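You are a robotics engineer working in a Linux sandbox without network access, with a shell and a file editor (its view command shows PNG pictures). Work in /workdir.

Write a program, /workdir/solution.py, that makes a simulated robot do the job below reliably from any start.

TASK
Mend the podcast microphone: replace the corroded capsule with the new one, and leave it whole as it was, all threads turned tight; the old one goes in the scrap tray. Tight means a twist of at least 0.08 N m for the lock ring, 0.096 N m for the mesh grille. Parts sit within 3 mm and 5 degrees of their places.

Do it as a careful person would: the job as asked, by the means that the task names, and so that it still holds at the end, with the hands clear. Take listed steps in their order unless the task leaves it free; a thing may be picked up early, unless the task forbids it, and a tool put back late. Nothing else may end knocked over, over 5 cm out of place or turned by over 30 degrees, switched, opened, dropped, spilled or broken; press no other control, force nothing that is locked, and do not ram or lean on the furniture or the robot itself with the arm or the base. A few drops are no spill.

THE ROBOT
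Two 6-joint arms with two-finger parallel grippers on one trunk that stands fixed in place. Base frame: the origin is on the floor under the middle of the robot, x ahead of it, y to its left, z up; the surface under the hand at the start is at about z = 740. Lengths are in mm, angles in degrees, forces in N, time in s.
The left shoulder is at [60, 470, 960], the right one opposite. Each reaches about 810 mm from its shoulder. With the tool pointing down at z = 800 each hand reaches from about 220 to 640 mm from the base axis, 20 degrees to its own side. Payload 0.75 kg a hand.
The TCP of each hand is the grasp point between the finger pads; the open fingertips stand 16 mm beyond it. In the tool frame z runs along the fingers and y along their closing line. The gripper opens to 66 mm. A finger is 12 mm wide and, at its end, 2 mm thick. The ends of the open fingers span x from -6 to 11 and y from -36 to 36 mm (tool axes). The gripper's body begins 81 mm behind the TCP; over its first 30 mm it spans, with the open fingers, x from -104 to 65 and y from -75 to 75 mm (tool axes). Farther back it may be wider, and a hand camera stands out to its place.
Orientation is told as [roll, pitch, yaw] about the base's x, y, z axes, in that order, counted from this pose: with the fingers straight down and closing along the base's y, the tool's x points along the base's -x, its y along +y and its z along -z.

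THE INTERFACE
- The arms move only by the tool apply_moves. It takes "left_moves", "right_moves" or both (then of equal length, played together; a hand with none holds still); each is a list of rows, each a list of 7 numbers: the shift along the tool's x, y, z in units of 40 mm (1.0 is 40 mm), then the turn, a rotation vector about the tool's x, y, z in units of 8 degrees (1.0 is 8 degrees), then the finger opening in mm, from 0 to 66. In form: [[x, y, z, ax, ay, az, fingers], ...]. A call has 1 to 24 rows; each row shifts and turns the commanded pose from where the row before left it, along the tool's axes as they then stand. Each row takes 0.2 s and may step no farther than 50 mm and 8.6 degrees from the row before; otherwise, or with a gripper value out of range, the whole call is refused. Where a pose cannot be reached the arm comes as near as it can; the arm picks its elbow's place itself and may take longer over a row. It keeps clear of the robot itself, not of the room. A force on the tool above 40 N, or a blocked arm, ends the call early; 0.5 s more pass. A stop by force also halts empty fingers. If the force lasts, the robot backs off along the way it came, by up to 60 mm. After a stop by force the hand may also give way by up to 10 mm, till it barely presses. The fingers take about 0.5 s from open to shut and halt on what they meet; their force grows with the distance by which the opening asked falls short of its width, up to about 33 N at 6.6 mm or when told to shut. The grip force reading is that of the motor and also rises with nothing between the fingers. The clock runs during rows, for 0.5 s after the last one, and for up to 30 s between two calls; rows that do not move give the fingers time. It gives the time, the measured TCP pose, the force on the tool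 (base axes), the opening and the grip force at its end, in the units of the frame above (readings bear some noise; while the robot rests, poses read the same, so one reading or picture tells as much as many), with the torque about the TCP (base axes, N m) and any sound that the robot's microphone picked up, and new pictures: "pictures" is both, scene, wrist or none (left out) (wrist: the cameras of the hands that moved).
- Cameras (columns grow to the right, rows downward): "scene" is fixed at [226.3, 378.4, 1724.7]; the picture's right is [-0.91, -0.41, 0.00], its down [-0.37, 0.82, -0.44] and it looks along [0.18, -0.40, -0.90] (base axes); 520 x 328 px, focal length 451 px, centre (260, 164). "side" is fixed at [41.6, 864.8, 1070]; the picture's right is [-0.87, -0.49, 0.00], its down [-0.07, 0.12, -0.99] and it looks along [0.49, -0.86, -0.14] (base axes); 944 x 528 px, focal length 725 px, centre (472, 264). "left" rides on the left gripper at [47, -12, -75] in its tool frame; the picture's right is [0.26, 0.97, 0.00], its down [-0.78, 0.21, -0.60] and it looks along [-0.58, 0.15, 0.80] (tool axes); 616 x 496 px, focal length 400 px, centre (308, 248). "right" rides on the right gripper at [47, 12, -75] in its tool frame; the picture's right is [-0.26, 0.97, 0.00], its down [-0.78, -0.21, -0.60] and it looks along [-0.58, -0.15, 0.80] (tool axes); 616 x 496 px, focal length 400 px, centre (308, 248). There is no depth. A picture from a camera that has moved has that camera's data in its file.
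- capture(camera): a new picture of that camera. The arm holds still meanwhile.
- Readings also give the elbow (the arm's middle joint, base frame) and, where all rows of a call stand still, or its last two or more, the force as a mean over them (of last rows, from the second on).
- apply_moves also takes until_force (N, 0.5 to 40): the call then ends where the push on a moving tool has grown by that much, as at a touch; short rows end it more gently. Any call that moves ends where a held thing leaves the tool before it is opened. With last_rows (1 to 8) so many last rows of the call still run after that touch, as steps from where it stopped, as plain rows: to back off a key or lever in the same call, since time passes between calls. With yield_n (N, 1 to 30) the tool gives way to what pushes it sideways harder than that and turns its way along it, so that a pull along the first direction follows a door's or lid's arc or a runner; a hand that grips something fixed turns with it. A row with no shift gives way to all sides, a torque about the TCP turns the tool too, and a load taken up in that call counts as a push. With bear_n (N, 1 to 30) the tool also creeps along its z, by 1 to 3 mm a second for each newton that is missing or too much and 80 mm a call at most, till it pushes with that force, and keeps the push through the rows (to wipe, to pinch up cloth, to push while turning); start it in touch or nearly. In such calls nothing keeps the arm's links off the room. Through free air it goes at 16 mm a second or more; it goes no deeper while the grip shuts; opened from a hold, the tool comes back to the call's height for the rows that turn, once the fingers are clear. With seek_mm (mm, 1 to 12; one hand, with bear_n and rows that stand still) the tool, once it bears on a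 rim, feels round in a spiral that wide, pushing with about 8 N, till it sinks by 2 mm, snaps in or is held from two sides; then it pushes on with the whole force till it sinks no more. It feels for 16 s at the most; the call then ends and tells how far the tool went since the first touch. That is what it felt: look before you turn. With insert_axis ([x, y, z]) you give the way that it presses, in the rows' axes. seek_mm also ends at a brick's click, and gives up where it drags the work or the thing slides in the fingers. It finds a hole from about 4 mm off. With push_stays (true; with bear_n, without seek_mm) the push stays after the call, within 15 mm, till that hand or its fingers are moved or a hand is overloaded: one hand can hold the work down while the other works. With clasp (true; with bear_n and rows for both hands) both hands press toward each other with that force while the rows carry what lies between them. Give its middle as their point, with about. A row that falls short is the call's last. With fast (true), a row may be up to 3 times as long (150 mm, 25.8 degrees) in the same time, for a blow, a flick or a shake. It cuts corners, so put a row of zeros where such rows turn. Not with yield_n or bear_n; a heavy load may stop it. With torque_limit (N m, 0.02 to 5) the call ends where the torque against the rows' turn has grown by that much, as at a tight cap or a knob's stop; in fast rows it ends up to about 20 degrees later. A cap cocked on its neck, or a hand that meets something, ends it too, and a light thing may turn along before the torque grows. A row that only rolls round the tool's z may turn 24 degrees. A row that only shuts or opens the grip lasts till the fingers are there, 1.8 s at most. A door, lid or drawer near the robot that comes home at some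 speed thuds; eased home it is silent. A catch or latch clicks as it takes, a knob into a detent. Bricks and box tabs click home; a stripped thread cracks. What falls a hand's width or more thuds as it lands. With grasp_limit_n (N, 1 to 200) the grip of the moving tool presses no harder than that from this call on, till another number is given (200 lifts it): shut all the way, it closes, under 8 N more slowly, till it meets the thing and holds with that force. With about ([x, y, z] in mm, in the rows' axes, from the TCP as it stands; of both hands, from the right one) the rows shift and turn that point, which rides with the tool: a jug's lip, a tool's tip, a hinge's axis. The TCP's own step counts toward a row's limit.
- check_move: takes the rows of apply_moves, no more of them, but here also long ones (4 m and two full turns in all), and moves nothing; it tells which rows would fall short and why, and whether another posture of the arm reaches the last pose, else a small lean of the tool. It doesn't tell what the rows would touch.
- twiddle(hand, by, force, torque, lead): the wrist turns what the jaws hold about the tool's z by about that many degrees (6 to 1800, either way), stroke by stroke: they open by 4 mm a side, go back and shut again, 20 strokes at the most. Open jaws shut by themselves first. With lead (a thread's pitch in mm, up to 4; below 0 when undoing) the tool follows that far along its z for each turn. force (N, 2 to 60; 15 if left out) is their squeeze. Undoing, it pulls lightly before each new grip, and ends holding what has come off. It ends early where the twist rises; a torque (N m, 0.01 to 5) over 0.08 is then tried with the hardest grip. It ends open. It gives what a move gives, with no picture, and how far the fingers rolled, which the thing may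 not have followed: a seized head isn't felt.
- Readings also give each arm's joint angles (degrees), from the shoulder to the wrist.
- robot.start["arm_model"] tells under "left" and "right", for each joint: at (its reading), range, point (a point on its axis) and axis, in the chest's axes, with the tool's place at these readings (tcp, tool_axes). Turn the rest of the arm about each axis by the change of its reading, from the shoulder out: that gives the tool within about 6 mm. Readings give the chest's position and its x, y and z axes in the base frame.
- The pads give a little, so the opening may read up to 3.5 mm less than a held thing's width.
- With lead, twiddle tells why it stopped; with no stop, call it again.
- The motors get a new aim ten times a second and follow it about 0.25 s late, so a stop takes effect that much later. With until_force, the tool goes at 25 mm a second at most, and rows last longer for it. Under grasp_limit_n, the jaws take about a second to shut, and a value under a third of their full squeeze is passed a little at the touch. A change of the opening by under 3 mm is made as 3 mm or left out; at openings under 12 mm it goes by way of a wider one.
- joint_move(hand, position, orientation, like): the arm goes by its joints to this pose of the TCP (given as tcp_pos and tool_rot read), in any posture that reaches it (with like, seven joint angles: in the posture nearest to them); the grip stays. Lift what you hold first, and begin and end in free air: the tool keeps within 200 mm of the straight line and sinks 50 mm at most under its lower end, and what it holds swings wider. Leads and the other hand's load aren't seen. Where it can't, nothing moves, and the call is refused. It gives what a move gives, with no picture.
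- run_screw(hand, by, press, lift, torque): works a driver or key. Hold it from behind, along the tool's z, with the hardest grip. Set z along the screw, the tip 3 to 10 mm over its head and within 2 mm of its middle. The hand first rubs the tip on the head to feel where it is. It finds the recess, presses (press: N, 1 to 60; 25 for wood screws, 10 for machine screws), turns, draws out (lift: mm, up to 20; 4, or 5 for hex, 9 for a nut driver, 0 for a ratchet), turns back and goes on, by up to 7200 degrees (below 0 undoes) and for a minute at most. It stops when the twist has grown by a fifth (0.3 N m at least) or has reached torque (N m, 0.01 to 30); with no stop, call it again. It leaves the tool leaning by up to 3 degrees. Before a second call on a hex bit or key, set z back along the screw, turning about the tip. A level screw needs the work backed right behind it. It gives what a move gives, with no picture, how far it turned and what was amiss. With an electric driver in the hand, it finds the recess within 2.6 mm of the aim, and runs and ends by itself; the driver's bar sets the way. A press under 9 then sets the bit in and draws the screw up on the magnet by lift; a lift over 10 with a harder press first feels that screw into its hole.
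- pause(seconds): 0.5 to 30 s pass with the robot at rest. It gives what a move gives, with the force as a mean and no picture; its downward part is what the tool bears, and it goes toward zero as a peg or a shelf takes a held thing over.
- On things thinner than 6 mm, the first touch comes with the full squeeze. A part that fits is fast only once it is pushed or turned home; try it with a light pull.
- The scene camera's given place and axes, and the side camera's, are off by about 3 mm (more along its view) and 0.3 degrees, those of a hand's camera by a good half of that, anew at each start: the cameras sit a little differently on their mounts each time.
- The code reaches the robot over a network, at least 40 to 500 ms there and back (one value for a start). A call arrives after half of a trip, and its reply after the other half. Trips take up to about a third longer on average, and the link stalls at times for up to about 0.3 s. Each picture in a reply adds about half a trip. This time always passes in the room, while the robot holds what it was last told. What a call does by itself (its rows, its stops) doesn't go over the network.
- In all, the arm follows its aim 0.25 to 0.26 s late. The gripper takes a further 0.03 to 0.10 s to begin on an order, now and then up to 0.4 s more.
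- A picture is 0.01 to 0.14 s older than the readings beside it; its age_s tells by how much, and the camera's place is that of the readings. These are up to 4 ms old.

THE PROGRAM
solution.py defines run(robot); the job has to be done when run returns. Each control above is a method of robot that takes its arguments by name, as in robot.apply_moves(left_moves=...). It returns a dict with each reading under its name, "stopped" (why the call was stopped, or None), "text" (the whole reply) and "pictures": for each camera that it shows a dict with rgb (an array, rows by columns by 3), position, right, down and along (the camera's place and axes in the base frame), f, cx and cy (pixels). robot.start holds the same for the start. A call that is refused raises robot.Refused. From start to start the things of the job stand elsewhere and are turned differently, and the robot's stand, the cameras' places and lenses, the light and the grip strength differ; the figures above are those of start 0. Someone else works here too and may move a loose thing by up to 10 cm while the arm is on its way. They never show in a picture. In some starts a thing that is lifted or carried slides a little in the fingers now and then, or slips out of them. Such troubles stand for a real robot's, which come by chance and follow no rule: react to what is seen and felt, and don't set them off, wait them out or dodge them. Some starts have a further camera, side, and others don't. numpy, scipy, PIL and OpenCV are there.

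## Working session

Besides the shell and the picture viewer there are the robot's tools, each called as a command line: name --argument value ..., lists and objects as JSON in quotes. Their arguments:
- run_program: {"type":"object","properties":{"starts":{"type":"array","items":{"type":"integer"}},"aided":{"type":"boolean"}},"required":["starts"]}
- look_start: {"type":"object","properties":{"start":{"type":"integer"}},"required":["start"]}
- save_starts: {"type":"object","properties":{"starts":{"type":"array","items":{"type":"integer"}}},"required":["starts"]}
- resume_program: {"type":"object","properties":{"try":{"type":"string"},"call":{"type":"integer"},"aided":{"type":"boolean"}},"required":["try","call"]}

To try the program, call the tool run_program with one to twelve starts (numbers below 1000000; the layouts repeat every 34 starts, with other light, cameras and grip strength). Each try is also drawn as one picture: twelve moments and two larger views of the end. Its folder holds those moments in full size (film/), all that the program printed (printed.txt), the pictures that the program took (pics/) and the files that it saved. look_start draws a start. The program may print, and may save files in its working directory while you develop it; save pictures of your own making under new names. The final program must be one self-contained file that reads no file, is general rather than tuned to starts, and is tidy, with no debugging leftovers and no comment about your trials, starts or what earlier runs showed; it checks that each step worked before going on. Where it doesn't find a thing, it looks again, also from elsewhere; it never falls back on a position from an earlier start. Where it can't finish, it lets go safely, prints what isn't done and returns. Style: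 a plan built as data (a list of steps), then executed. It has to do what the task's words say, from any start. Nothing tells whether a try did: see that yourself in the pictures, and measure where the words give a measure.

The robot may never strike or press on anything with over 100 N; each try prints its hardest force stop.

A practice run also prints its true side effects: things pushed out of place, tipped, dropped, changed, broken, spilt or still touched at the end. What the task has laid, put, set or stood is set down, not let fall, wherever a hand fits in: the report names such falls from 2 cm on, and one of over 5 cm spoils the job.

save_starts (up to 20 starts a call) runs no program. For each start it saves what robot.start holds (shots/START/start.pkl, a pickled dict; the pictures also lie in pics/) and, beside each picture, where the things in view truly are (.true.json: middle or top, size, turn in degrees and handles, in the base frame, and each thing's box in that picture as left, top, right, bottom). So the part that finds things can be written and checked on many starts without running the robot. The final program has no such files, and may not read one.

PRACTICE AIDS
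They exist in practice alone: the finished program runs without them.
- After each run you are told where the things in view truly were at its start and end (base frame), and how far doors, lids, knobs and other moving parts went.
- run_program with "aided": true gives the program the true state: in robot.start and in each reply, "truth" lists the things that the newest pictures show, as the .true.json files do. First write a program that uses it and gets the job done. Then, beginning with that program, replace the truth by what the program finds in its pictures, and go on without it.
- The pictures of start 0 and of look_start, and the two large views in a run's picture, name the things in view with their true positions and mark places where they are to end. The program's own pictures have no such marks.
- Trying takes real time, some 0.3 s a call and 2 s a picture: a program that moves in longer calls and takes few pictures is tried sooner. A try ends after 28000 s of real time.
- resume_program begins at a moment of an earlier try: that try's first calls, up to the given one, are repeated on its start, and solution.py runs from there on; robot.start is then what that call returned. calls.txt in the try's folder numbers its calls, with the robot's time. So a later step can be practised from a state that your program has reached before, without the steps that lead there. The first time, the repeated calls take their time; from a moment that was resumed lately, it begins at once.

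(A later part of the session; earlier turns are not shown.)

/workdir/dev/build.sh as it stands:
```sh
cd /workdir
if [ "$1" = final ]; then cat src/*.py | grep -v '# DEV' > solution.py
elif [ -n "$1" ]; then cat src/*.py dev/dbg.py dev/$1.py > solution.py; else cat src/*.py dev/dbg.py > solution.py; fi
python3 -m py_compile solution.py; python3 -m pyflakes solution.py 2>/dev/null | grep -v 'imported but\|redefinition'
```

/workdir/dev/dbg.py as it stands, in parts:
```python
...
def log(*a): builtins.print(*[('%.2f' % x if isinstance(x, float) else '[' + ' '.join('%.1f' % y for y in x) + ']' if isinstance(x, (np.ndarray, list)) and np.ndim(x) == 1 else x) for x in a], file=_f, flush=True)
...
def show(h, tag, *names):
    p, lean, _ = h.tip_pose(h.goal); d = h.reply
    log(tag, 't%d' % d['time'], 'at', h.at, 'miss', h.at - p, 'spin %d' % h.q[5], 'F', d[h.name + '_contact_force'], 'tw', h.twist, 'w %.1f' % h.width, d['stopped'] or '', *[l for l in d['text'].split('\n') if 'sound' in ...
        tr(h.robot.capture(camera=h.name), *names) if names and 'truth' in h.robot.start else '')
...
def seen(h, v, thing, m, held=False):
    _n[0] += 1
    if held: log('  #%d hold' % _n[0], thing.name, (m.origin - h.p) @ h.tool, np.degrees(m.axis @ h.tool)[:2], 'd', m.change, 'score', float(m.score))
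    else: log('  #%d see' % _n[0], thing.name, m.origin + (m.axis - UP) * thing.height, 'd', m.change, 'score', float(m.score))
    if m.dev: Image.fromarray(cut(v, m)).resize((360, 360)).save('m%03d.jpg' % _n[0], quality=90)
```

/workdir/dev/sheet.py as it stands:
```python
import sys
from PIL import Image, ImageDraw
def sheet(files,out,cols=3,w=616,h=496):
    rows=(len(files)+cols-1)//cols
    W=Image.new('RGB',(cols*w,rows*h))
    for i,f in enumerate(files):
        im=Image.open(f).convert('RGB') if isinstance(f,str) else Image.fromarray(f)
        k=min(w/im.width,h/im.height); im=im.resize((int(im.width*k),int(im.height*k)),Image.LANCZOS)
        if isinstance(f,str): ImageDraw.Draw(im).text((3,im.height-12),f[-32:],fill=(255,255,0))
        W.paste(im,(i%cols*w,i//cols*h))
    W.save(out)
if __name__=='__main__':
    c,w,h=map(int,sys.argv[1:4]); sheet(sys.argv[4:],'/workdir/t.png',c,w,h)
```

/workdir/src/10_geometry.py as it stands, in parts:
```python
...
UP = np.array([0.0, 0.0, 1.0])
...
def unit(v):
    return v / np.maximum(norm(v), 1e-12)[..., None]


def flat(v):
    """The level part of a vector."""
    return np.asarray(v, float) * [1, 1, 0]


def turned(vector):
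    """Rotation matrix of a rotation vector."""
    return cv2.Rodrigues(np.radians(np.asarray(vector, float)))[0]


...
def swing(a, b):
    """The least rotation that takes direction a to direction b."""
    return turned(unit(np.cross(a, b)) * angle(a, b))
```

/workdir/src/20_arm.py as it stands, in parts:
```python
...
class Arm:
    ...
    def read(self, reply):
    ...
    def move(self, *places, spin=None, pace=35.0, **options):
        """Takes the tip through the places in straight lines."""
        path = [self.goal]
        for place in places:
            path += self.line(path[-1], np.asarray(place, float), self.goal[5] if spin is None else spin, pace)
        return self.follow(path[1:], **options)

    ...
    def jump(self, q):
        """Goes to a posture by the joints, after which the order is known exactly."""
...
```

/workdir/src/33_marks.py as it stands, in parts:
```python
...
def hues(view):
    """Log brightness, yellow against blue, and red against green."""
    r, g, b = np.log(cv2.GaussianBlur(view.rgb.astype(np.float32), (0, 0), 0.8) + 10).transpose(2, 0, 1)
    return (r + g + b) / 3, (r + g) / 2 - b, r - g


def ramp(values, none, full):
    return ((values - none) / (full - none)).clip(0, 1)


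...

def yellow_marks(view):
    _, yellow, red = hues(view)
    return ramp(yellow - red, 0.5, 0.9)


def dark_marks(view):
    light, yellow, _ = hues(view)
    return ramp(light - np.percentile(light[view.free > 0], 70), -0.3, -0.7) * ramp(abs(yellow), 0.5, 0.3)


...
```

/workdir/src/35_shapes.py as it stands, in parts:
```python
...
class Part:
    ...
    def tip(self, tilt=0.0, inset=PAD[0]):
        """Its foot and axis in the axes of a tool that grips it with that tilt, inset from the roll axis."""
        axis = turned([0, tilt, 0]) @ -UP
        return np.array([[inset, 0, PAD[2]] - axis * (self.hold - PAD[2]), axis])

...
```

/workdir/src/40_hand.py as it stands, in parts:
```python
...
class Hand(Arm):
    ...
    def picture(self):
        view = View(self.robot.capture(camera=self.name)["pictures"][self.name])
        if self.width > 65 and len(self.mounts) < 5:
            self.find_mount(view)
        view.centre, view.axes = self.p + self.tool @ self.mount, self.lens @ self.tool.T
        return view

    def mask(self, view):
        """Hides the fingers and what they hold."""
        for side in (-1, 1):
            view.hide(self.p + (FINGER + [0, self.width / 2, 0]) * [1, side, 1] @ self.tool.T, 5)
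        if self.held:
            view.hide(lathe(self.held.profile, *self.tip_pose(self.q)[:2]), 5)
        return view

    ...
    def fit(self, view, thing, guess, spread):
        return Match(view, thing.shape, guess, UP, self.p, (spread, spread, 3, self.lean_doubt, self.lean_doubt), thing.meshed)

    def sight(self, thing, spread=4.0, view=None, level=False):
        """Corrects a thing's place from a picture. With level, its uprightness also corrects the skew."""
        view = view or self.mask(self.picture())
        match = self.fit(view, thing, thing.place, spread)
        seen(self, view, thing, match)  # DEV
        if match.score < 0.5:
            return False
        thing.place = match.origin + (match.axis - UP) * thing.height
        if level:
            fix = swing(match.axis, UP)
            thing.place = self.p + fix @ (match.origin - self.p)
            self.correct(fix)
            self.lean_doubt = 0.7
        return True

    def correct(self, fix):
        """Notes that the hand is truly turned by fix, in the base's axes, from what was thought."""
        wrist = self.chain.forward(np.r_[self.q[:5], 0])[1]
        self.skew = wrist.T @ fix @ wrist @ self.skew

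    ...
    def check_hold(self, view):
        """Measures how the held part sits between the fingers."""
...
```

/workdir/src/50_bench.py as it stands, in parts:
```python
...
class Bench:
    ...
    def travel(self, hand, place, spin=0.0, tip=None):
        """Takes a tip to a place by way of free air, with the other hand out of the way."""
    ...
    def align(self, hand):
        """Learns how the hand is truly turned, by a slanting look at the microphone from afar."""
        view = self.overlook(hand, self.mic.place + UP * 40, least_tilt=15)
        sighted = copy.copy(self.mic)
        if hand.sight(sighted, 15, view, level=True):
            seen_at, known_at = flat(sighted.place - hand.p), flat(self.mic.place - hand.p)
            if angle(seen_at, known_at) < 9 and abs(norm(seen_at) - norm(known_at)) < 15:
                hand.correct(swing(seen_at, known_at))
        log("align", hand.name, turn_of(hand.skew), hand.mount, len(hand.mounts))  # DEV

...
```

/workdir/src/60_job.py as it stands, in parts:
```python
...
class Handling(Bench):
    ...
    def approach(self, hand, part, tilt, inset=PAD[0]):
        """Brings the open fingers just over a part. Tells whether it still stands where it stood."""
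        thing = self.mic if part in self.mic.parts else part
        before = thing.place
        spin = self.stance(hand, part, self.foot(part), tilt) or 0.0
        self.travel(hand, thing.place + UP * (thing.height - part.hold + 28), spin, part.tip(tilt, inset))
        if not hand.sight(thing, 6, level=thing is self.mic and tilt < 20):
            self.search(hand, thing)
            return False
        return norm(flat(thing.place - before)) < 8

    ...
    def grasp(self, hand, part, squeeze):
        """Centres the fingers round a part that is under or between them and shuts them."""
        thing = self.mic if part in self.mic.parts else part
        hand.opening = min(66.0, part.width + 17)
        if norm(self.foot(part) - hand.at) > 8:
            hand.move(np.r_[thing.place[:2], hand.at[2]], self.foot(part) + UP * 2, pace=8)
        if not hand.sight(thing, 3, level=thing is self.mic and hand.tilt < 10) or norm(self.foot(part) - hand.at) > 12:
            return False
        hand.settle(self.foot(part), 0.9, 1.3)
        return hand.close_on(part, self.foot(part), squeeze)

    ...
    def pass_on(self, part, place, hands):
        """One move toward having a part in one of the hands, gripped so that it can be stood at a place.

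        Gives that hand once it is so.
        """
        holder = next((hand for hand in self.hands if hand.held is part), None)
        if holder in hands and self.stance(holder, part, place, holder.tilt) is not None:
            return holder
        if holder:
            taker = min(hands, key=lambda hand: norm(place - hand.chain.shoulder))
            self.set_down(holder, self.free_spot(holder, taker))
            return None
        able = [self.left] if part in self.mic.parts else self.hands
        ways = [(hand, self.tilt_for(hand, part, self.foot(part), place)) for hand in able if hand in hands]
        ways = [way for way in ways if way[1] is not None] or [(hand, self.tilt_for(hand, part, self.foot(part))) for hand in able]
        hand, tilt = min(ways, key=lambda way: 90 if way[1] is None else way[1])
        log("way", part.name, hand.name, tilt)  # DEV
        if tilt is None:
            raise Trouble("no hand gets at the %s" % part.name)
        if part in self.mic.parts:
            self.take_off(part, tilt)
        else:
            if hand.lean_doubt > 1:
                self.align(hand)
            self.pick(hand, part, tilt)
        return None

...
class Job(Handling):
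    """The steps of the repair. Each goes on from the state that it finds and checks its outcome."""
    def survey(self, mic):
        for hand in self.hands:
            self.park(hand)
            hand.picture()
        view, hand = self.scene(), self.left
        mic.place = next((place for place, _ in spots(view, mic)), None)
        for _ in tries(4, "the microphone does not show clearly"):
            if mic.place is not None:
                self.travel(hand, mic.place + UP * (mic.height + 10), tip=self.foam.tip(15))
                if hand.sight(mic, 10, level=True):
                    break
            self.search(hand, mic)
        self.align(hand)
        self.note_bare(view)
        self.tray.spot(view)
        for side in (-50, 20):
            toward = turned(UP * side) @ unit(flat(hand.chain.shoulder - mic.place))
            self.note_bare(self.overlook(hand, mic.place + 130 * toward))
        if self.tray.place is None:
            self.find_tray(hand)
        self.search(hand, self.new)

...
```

View /workdir/t.png

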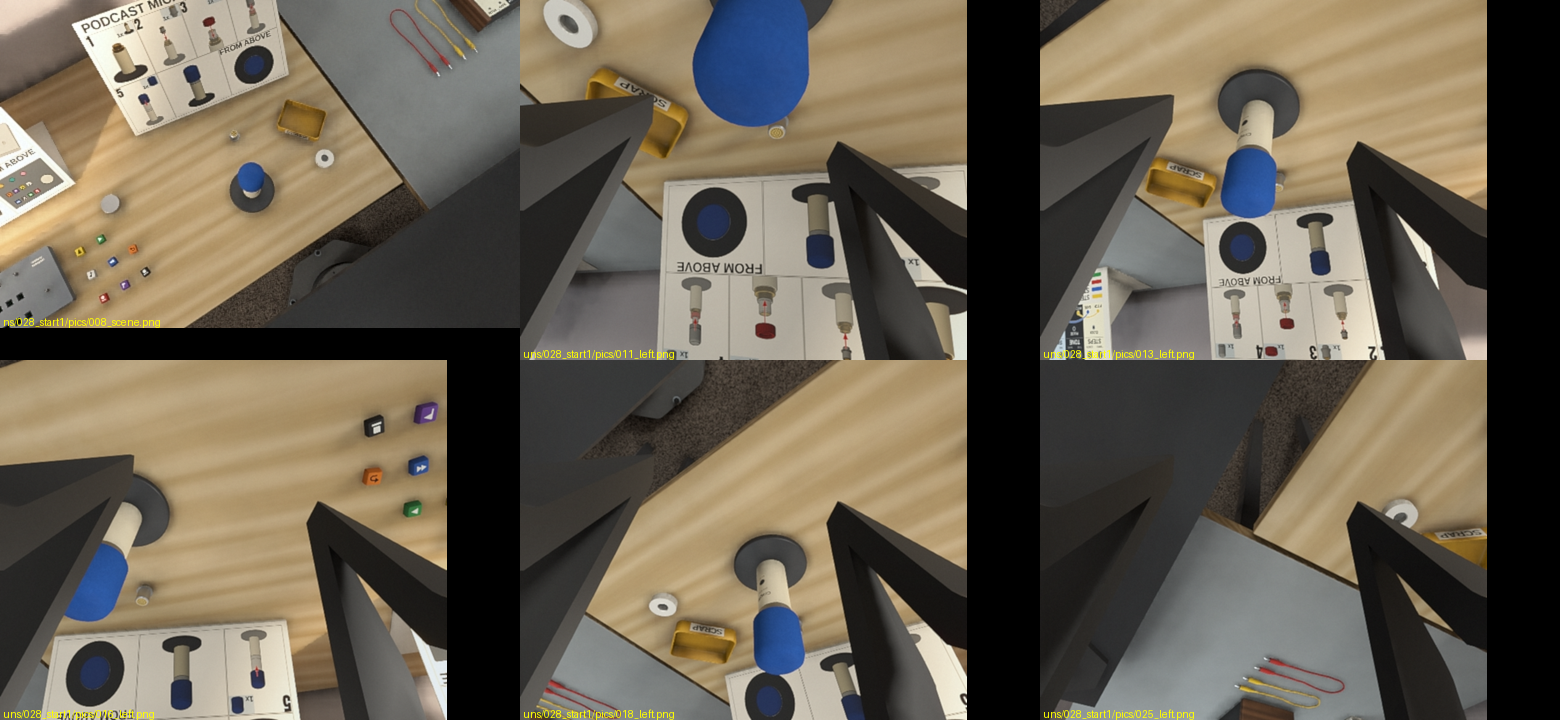

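```bash
cd /workdir; cat > dev/ed.py <<'EOF'
import os; os.chdir('/workdir')
def sub(f,a,b):
    import glob; f=glob.glob('src/%s_*'%f)[0] if isinstance(f,int) else f
    s=open(f).read(); assert a in s,(f,a); open(f,'w').write(s.replace(a,b))
def between(f,a,b,new):
    import glob; f=glob.glob('src/%s_*'%f)[0] if isinstance(f,int) else f
    s=open(f).read(); i=s.index(a); j=s.index(b,i+1) if b else len(s); open(f,'w').write(s[:i]+new+s[j:])
EOF
python3 - <<'EOF'
exec(open('/workdir/dev/ed.py').read())
between(33,'def yellow_marks','def dark_marks','''def yellow_marks(view):
    """Yellower than the wood."""
    light, yellow, red = hues(view)
    wood = min(np.percentile(yellow[light >= np.median(light)], 75), 0.45)
    return ramp(yellow - wood, 0.15, 0.33) * ramp(red, 0.6, 0.45)


''')
between(40,'    def sight(','    def correct(','''    def sight(self, thing, spread, view=None):
        """Corrects a thing's place from a picture. A tall thing, being upright, also corrects the skew."""
        view = view or self.mask(self.picture())
        match = self.fit(view, thing, thing.place, spread)
        seen(self, view, thing, match)  # DEV
        if match.score < 0.5:
            return False
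        thing.place = match.origin + (match.axis - UP) * thing.height
        if thing.height > 100 and match.doubt[3:].max() < 0.2 and not self.held:
            fix = swing(match.axis, UP)
            thing.place = self.p + fix @ (match.origin - self.p)
            self.correct(fix)
            self.lean_doubt = 0.7
        return True

''')
sub(50,'hand.sight(sighted, 15, view, level=True)','hand.sight(sighted, 15, view)')
sub(60,', level=thing is self.mic and tilt < 20','')
sub(60,', level=thing is self.mic and hand.tilt < 10','')
sub(60,'''                self.travel(hand, mic.place + UP * (mic.height + 10), tip=self.foam.tip(15))
                if hand.sight(mic, 10, level=True):''','''                self.align(hand)
                self.travel(hand, mic.place + UP * (mic.height + 25) + 30 * unit(flat(hand.p - mic.place)), tip=self.foam.tip(5))
                if hand.sight(mic, 10):''')
sub('dev/dbg.py',"'d', m.change, 'score', float(m.score))\n    if m.dev","'d', m.change, 'score', float(m.score), 'dbt', float(m.doubt[3:].max()))\n    if m.dev")
EOF
cat > dev/brief.sh <<'EOF'
cd /workdir; d=${1:-$(ls -d runs/* | tail -1)}; cut -c1-220 $d/log.txt | sed 's/ miss .* w / w /; s/microphone/mic/; s/foam windscreen/foam/; s/mesh grille/grille/; s/lock ring/ring/; s/corroded capsule/old/; s/new capsule/new/'
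EOF
sh dev/build.sh
```

```text
(no output)
```

run_program --starts '[1]' --aided true

```text
start 1: the program ran to its end; ended at 337 s after 211 calls; force stops 0; side effects: mic capsule old was dropped, not set down; picture: runs/029_start1/film.png
truly, at the start (base frame, mm): podcast microphone middle [441.0, 151.0, 796.0], turned -79.0 degrees; new capsule middle [579.0, 116.0, 755.0], turned 99.0 degrees; foam windscreen middle [441.0, 151.0, 876.0], turned -79.0 degrees; mesh grille middle [441.0, 151.0, 864.0], turned -79.0 degrees; scrap tray top [523.0, -47.0, 744.0], turned -142.0 degrees; capsule holder middle [412.0, -40.0, 746.0], turned 90.0 degrees; scrap tray middle [523.0, -47.0, 753.0], turned -142.0 degrees; black keycap middle [412.0, 456.0, 745.0], turned -84.0 degrees; orange keycap middle [472.0, 456.0, 745.0], turned -99.0 degrees; purple keycap middle [412.0, 508.0, 745.0], turned -92.0 degrees; blue keycap middle [472.0, 508.0, 745.0], turned -84.0 degrees; red keycap middle [412.0, 560.0, 745.0], turned -94.0 degrees; green keycap middle [532.0, 508.0, 745.0], turned -90.0 degrees; white keycap middle [472.0, 560.0, 745.0], turned -99.0 degrees; jog wheel middle [592.0, 450.0, 748.0], turned 90.0 degrees; yellow keycap middle [532.0, 560.0, 745.0], turned -92.0 degrees
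truly, at the end (base frame, mm): podcast microphone middle [441.0, 151.0, 796.0], turned -78.0 degrees; new capsule middle [579.0, 116.0, 755.0], turned 99.0 degrees; foam windscreen middle [401.0, 291.0, 769.0], turned -68.0 degrees; lock ring middle [343.0, 40.0, 747.0], turned 94.0 degrees; mesh grille middle [509.0, 283.0, 769.0], turned 124.0 degrees; scrap tray top [525.0, -45.0, 744.0], turned -141.0 degrees; scrap tray middle [525.0, -45.0, 753.0], turned -141.0 degrees; capsule holder middle [412.0, -40.0, 746.0], turned 90.0 degrees; leaflet middle [776.0, 99.0, 873.0], turned -99.0 degrees; red plug middle [458.0, -465.0, 745.0], turned 90.0 degrees; red plug middle [458.0, -425.0, 745.0], turned 90.0 degrees; red patch lead middle [574.0, -445.0, 742.0]
Stopped, because a part has slipped. Not done: put the corroded capsule in the scrap tray; put the new capsule in; put the lock ring on; tighten the lock ring; put the mesh grille on; tighten the mesh grille; push the foam windscreen on; take the hands away.
```

```bash
cd /workdir; sh dev/brief.sh | grep -v '^grip' | awk '/see mic/{n++; if(n>7) next} 1' | head -150
```

```text
== look over the bench t0
  #1 see mic [443.9 151.7 733.1] d [1.8 -12.2 -4.5 3.5 -1.2] score 0.99 dbt 0.27
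align left [-0.3 0.0 -1.0] [49.5 -13.4 -77.8] 2
  #2 see mic [444.8 156.3 736.2] d [3.7 -5.9 -3.5 3.6 -1.0] score 0.99 dbt 0.14
  #3 see mic [443.1 147.0 736.3] d [-0.6 -5.0 -0.6 0.1 -0.1] score 0.99 dbt 0.24
align left [2.8 -1.5 -2.7] [49.5 -13.4 -77.7] 4
  tray [526.0 -40.0 740.0] [0.0 0.0 36.0] 0.81
  #4 see new [412.5 457.9 740.4] d [1.6 -0.1 0.3 -0.0 -0.2] score 0.38 dbt 0.56
  #5 see new [469.0 457.1 741.8] d [3.1 0.7 0.9 0.1 -0.5] score 0.40 dbt 0.57
  #6 see new [690.9 327.8 741.9] d [0.2 -1.3 0.5 -0.2 -0.2] score 0.15 dbt 0.65
  #7 see new [755.0 -149.5 737.8] d [-1.8 -1.3 -0.7 -0.1 0.4] score 0.24 dbt 0.54
  #8 see new [578.5 114.8 738.0] d [-3.7 2.2 -1.3 0.2 0.6] score 0.70 dbt 0.58
  #9 see new [640.6 -75.5 744.9] d [5.5 1.0 2.3 -0.1 -0.9] score 0.19 dbt 0.57
== pull off the foam t33
way foam left 0
  #10 see mic [444.5 153.2 737.8] d [0.8 1.1 1.0 0.2 -0.3] score 0.96 dbt 0.11
  #11 see mic [444.0 153.2 737.5] d [-0.4 0.2 -0.2 -0.0 -0.0] score 0.95 dbt 0.08
lift stays 1.00 comes 0.44 t47 at [443.5 152.3 855.7] w 54.1  T micro 441 151 796 y-79 t0 | foam 440 151 887 y-79 t0
  #12 hold foam [4.0 -0.2 39.0] [0.8 -0.0] d [1.3 -0.2 -0.5 -0.0 -0.8] score 0.77
  down 4 [0.9 -0.5 3.0]
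  down 0 [0.1 -0.1 -0.7]
  down -4 [0.1 0.1 -1.4]
  #13 see foam [402.8 292.7 738.4] d [0.5 0.4 -0.2 -0.7 0.4] score 0.93 dbt 0.20
set down t64 at [403.0 291.7 738.7] w 65.9  T foam 401 291 769 y-68 t0 | micro 441 151 796 y-79 t0
== bring the mic within reach t64
== unscrew the grille t64
  #14 see mic [444.2 153.1 737.7] d [0.2 -0.1 0.1 0.0 0.0] score 0.69 dbt 0.12
  #15 see mic [443.2 153.5 737.8] d [-1.0 0.4 0.1 0.0 0.1] score 0.67 dbt 0.09
undone t91 at [444.8 151.9 832.2] w 57.3  T micro 441 151 796 y-79 t0 | grille 441 151 865 y-117 t0
undone t116 at [443.5 153.0 833.0] w 57.3  T micro 441 151 796 y-79 t0 | grille 441 151 866 y-160 t0
undone t137 at [443.4 152.9 833.8] w 57.4  T micro 441 151 796 y-79 t0 | grille 441 151 867 y155 t0
undone t155 at [445.5 152.2 833.1] w 57.3  T micro 441 151 796 y-79 t0 | grille 442 151 867 y110 t0
== set the grille aside t155
way grille left 0
lift stays 1.00 comes 0.54 t179 at [444.9 151.8 846.2] w 39.7  T micro 441 151 796 y-79 t0 | grille 441 152 873 y108 t0
  #21 hold grille [4.8 0.1 41.8] [-0.2 0.0] d [1.1 0.1 7.5 0.0 -0.0] score 0.69
  down 4 [-0.2 2.2 1.2]
  down 0 [-0.4 2.2 -1.0]
  down -4 [0.2 2.1 -1.2]
  #22 see grille [510.5 284.0 737.8] d [0.1 -0.2 -1.0 -0.1 0.3] score 0.52 dbt 0.37
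set down t195 at [510.4 284.2 738.5] w 56.6  T grille 509 283 769 y124 t0 | micro 441 151 796 y-79 t0
== unscrew the ring t195
undone t221 at [444.5 151.7 842.3] w 48.8  T micro 441 151 796 y-79 t0 | ring 441 151 853 y-121 t0
undone t238 at [443.9 152.2 842.1] w 49.0  T micro 441 151 796 y-79 t0 | ring 441 151 854 y-164 t0
undone t257 at [444.5 151.7 844.5] w 48.6  T micro 441 151 796 y-79 t0 | ring 441 151 855 y157 t0
undone t273 at [444.9 152.2 844.4] w 48.6  T micro 441 151 796 y-78 t0 | ring 442 151 855 y113 t0
== set the ring aside t273
way ring left 0
lift stays 1.00 comes 0.37 t291 at [444.0 152.0 858.6] w 32.3  T micro 441 151 796 y-78 t0 | ring 442 150 867 y111 t0
  #30 hold ring [4.1 0.2 18.4] [0.3 0.0] d [-0.6 0.2 0.6 0.0 -0.9] score 0.88
  down 4 [0.3 -2.8 4.7]
  down 0 [0.4 -2.8 0.4]
  down -4 [-0.0 -1.9 -3.2]
  down -8 [0.2 -2.2 -3.3]
  #31 see ring [346.5 42.7 736.3] d [0.3 -1.1 -0.4 0.2 0.4] score 0.89 dbt 0.49
set down t308 at [345.8 42.7 735.6] w 49.4  T ring 343 40 747 y94 t0 | micro 441 151 796 y-78 t0
== put the old in the scrap tray t308
way old left 35
lift stays 0.58 comes 0.37 t329 at [440.2 147.1 851.3] w 18.9  T micro 441 151 796 y-78 t0 | old 441 151 871 y-77 t0
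STOPPED t335 at [524.2 -40.7 889.7] w 0.0 stopped in row 10 (left hand): the held thing left the tool; the commanded pose is now the measured one heard: thud 
SLIPPED t336 at [523.6 -39.7 889.1] w 0.0  T micro 441 151 796 y-78 t0
TROUBLE a part has slipped
```

```bash
cd /workdir; d=runs/029_start1; tail -14 $d/calls.txt | tr '\n' ';'; ls $d/film; python3 dev/sheet.py 4 462 372 $(ls $d/pics/*left.png | tail -5 | sed 3d); grep -n 'grip' $d/log.txt | tail -8 | cut -c1-160
```

```text
198 318.4 s capture;199 320.2 s apply_moves;200 321.8 s apply_moves;201 323.4 s apply_moves;202 325.1 s apply_moves;203 327.1 s apply_moves;204 329.7 s apply_moves;205 329.8 s capture;206 330.2 s capture;207 332.1 s apply_moves;208 332.9 s apply_moves;209 335.6 s apply_moves;210 336.4 s joint_move;211 336.6 s capture;00_0s.png
01_16s.png
02_40s.png
03_59s.png
04_82s.png
05_101s.png
06_127s.png
07_153s.png
08_194s.png
09_235s.png
10_292s.png
11_337s.png
39:grip mesh grille t146 at [443.7 152.9 835.2] miss [0.6 -0.3 -0.2] spin -159 F [1.2 -0.7 0.0] tw -0.03 w 39.7  
45:grip mesh grille t176 at [445.1 152.3 835.0] miss [0.6 -0.3 -0.7] spin 0 F [0.0 0.0 -0.1] tw -0.04 w 39.7  
56:grip lock ring t211 at [443.8 153.1 842.9] miss [0.5 0.1 0.1] spin -160 F [-2.3 1.7 -0.4] tw 0.02 w 32.2  
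59:grip lock ring t228 at [443.5 152.9 843.2] miss [0.3 -0.3 -0.8] spin -160 F [-2.6 2.8 -0.5] tw 0.03 w 31.2  
62:grip lock ring t247 at [444.3 152.7 844.0] miss [1.0 -0.5 -0.6] spin -160 F [1.3 -0.5 -0.1] tw -0.07 w 31.8  
65:grip lock ring t264 at [443.6 153.0 846.2] miss [0.4 0.3 0.3] spin -160 F [2.5 -0.6 -1.0] tw 0.03 w 32.0  
71:grip lock ring t289 at [445.1 151.6 846.3] miss [1.2 -1.3 0.1] spin 0 F [6.7 -5.5 2.1] tw 0.04 w 32.3  
84:grip corroded capsule t327 at [439.8 146.8 839.0] miss [-0.1 -0.1 -0.3] spin -1 F [2.2 -2.8 0.1] tw 0.05 w 18.9  
```

View /workdir/t.png

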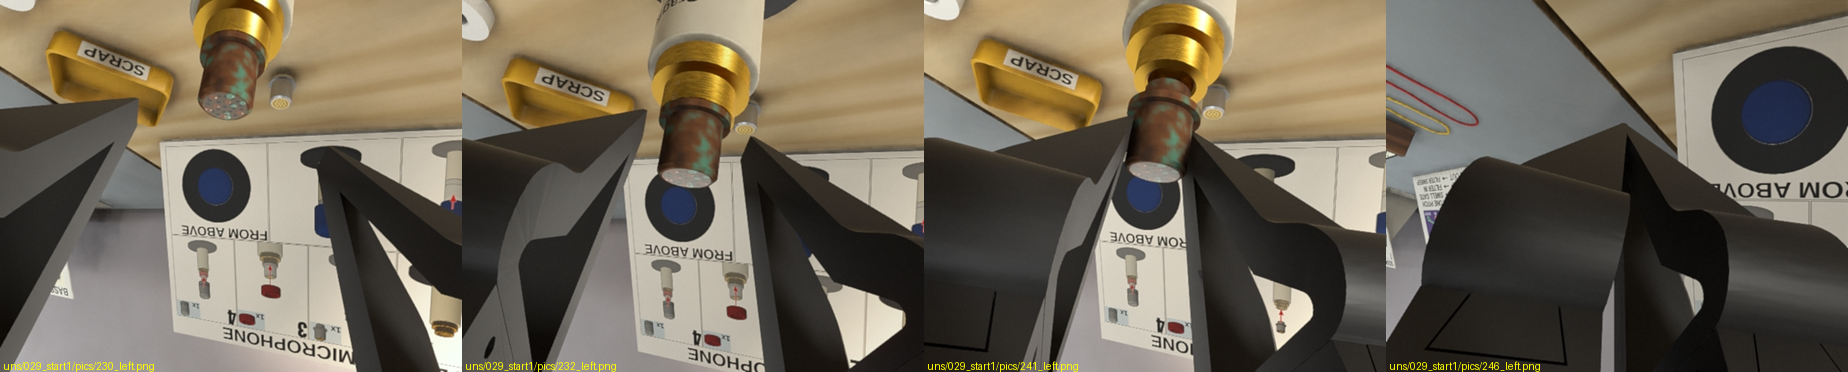

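View /workdir/runs/029_start1/film.png

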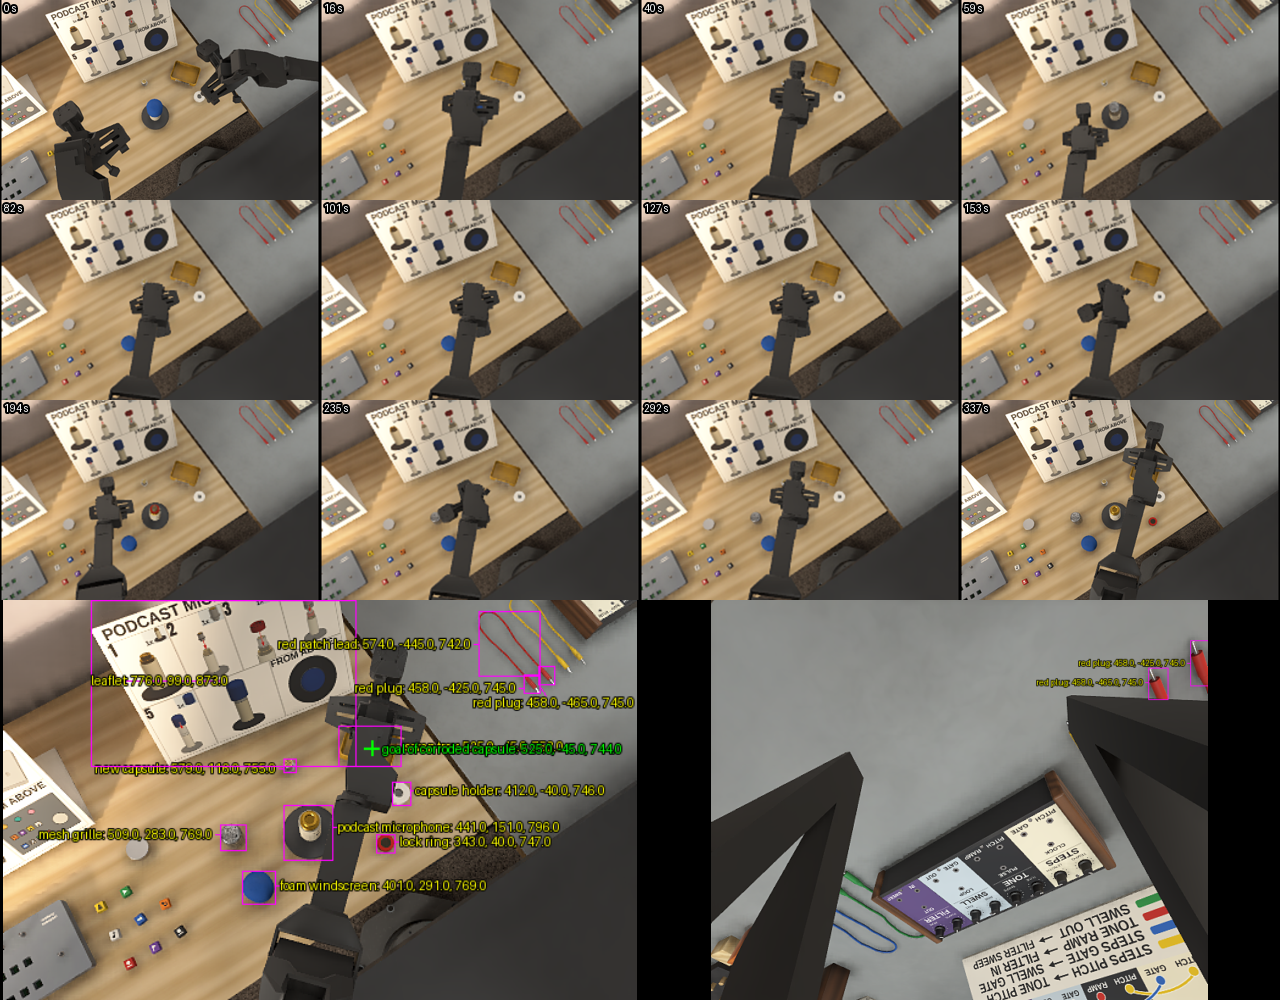

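```bash
cd /workdir; cat > dev/p9.py <<'EOF'
def run(robot):
    B=Job(robot); L=B.left; L.skew=turned([2.9,-1.5,-2.7]); L.lean_doubt=.7; L.mounts=[np.array([49.5,-13.4,-77.7])]*5; L.mount=L.mounts[0]; L.opening=0; L.jump(L.q)
    L.held=B.old; L.tip=B.old.tip(35); L.check_hold(L.picture()); a=L.at; b=np.array([526,-40,890])
    try:
        for t in (.2,.4,.6,.8,1,.5,0,1,0):
            L.move(a+(b-a)*t,pace=28); show(L,'t%.1f'%t); L.check_hold(L.picture())
    except Slipped: pass
EOF
sh dev/build.sh p9
```

```text
(no output)
```

resume_program --try "029_start1" --call 208 --aided true

```text
start 1: the program ran to its end; ended at 343 s after 12 calls; force stops 0; side effects: mic capsule old was dropped, not set down; picture: runs/030_start1/film.png
truly, at the start (base frame, mm): podcast microphone middle [441.0, 151.0, 796.0], turned -79.0 degrees; new capsule middle [579.0, 116.0, 755.0], turned 99.0 degrees; foam windscreen middle [441.0, 151.0, 876.0], turned -79.0 degrees; mesh grille middle [441.0, 151.0, 864.0], turned -79.0 degrees; scrap tray top [523.0, -47.0, 744.0], turned -142.0 degrees; capsule holder middle [412.0, -40.0, 746.0], turned 90.0 degrees; scrap tray middle [523.0, -47.0, 753.0], turned -142.0 degrees; black keycap middle [412.0, 456.0, 745.0], turned -84.0 degrees; orange keycap middle [472.0, 456.0, 745.0], turned -99.0 degrees; purple keycap middle [412.0, 508.0, 745.0], turned -92.0 degrees; blue keycap middle [472.0, 508.0, 745.0], turned -84.0 degrees; red keycap middle [412.0, 560.0, 745.0], turned -94.0 degrees; green keycap middle [532.0, 508.0, 745.0], turned -90.0 degrees; white keycap middle [472.0, 560.0, 745.0], turned -99.0 degrees; jog wheel middle [592.0, 450.0, 748.0], turned 90.0 degrees; yellow keycap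 middle [532.0, 560.0, 745.0], turned -92.0 degrees
truly, at the end (base frame, mm): podcast microphone middle [441.0, 151.0, 796.0], turned -78.0 degrees; new capsule middle [579.0, 116.0, 755.0], turned 99.0 degrees; foam windscreen middle [401.0, 291.0, 769.0], turned -68.0 degrees; lock ring middle [343.0, 40.0, 747.0], turned 94.0 degrees; mesh grille middle [509.0, 283.0, 769.0], turned 124.0 degrees; corroded capsule middle [311.0, 239.0, 752.0], turned -179.0 degrees; scrap tray top [524.0, -51.0, 744.0], turned -141.0 degrees; scrap tray middle [524.0, -51.0, 753.0], turned -141.0 degrees; capsule holder middle [412.0, -40.0, 746.0], turned 90.0 degrees; leaflet middle [776.0, 99.0, 873.0], turned -99.0 degrees; red plug middle [458.0, -465.0, 745.0], turned 90.0 degrees; red plug middle [458.0, -425.0, 745.0], turned 90.0 degrees; red patch lead middle [574.0, -445.0, 742.0]
```

```bash
cd /workdir; sh dev/brief.sh
```

```text
  #1 hold old [15.4 0.2 26.8] [-32.7 -0.1] d [-0.7 0.2 -0.1 -0.1 -0.2] score 0.87
t0.2 t336 at [455.8 110.6 869.2] w 18.9  
  #2 hold old [15.4 0.3 26.8] [-32.6 -0.1] d [0.0 0.0 0.0 0.0 -0.1] score 0.86
t0.4 t338 at [472.6 74.4 874.1] w 18.9  
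  #3 hold old [15.4 0.3 26.7] [-32.5 -0.1] d [0.1 -0.0 -0.1 -0.1 -0.1] score 0.82
t0.6 t340 at [489.2 35.4 879.1] w 18.9  
  #4 hold old [15.4 0.3 26.8] [-32.8 -0.1] d [-0.1 0.0 0.2 -0.0 0.3] score 0.83
STOPPED t342 at [507.3 -1.7 885.0] w 0.0 stopped in row 6 (left hand): the held thing left the tool; the commanded pose is now the measured one heard: thud 
```

```bash
cd /workdir; ls; wc -l src/*.py
```

```text
__pycache__
camerr.py
dev
dump.py
old
pics
runs
sheet0.png
sheet1.png
sheet2.png
shots
solution.py
src
start0
t.png
t2.png
   57 src/10_geometry.py
  227 src/20_arm.py
  230 src/30_vision.py
   73 src/33_marks.py
  117 src/35_shapes.py
  117 src/40_hand.py
  200 src/50_bench.py
  347 src/60_job.py
 1368 total
```

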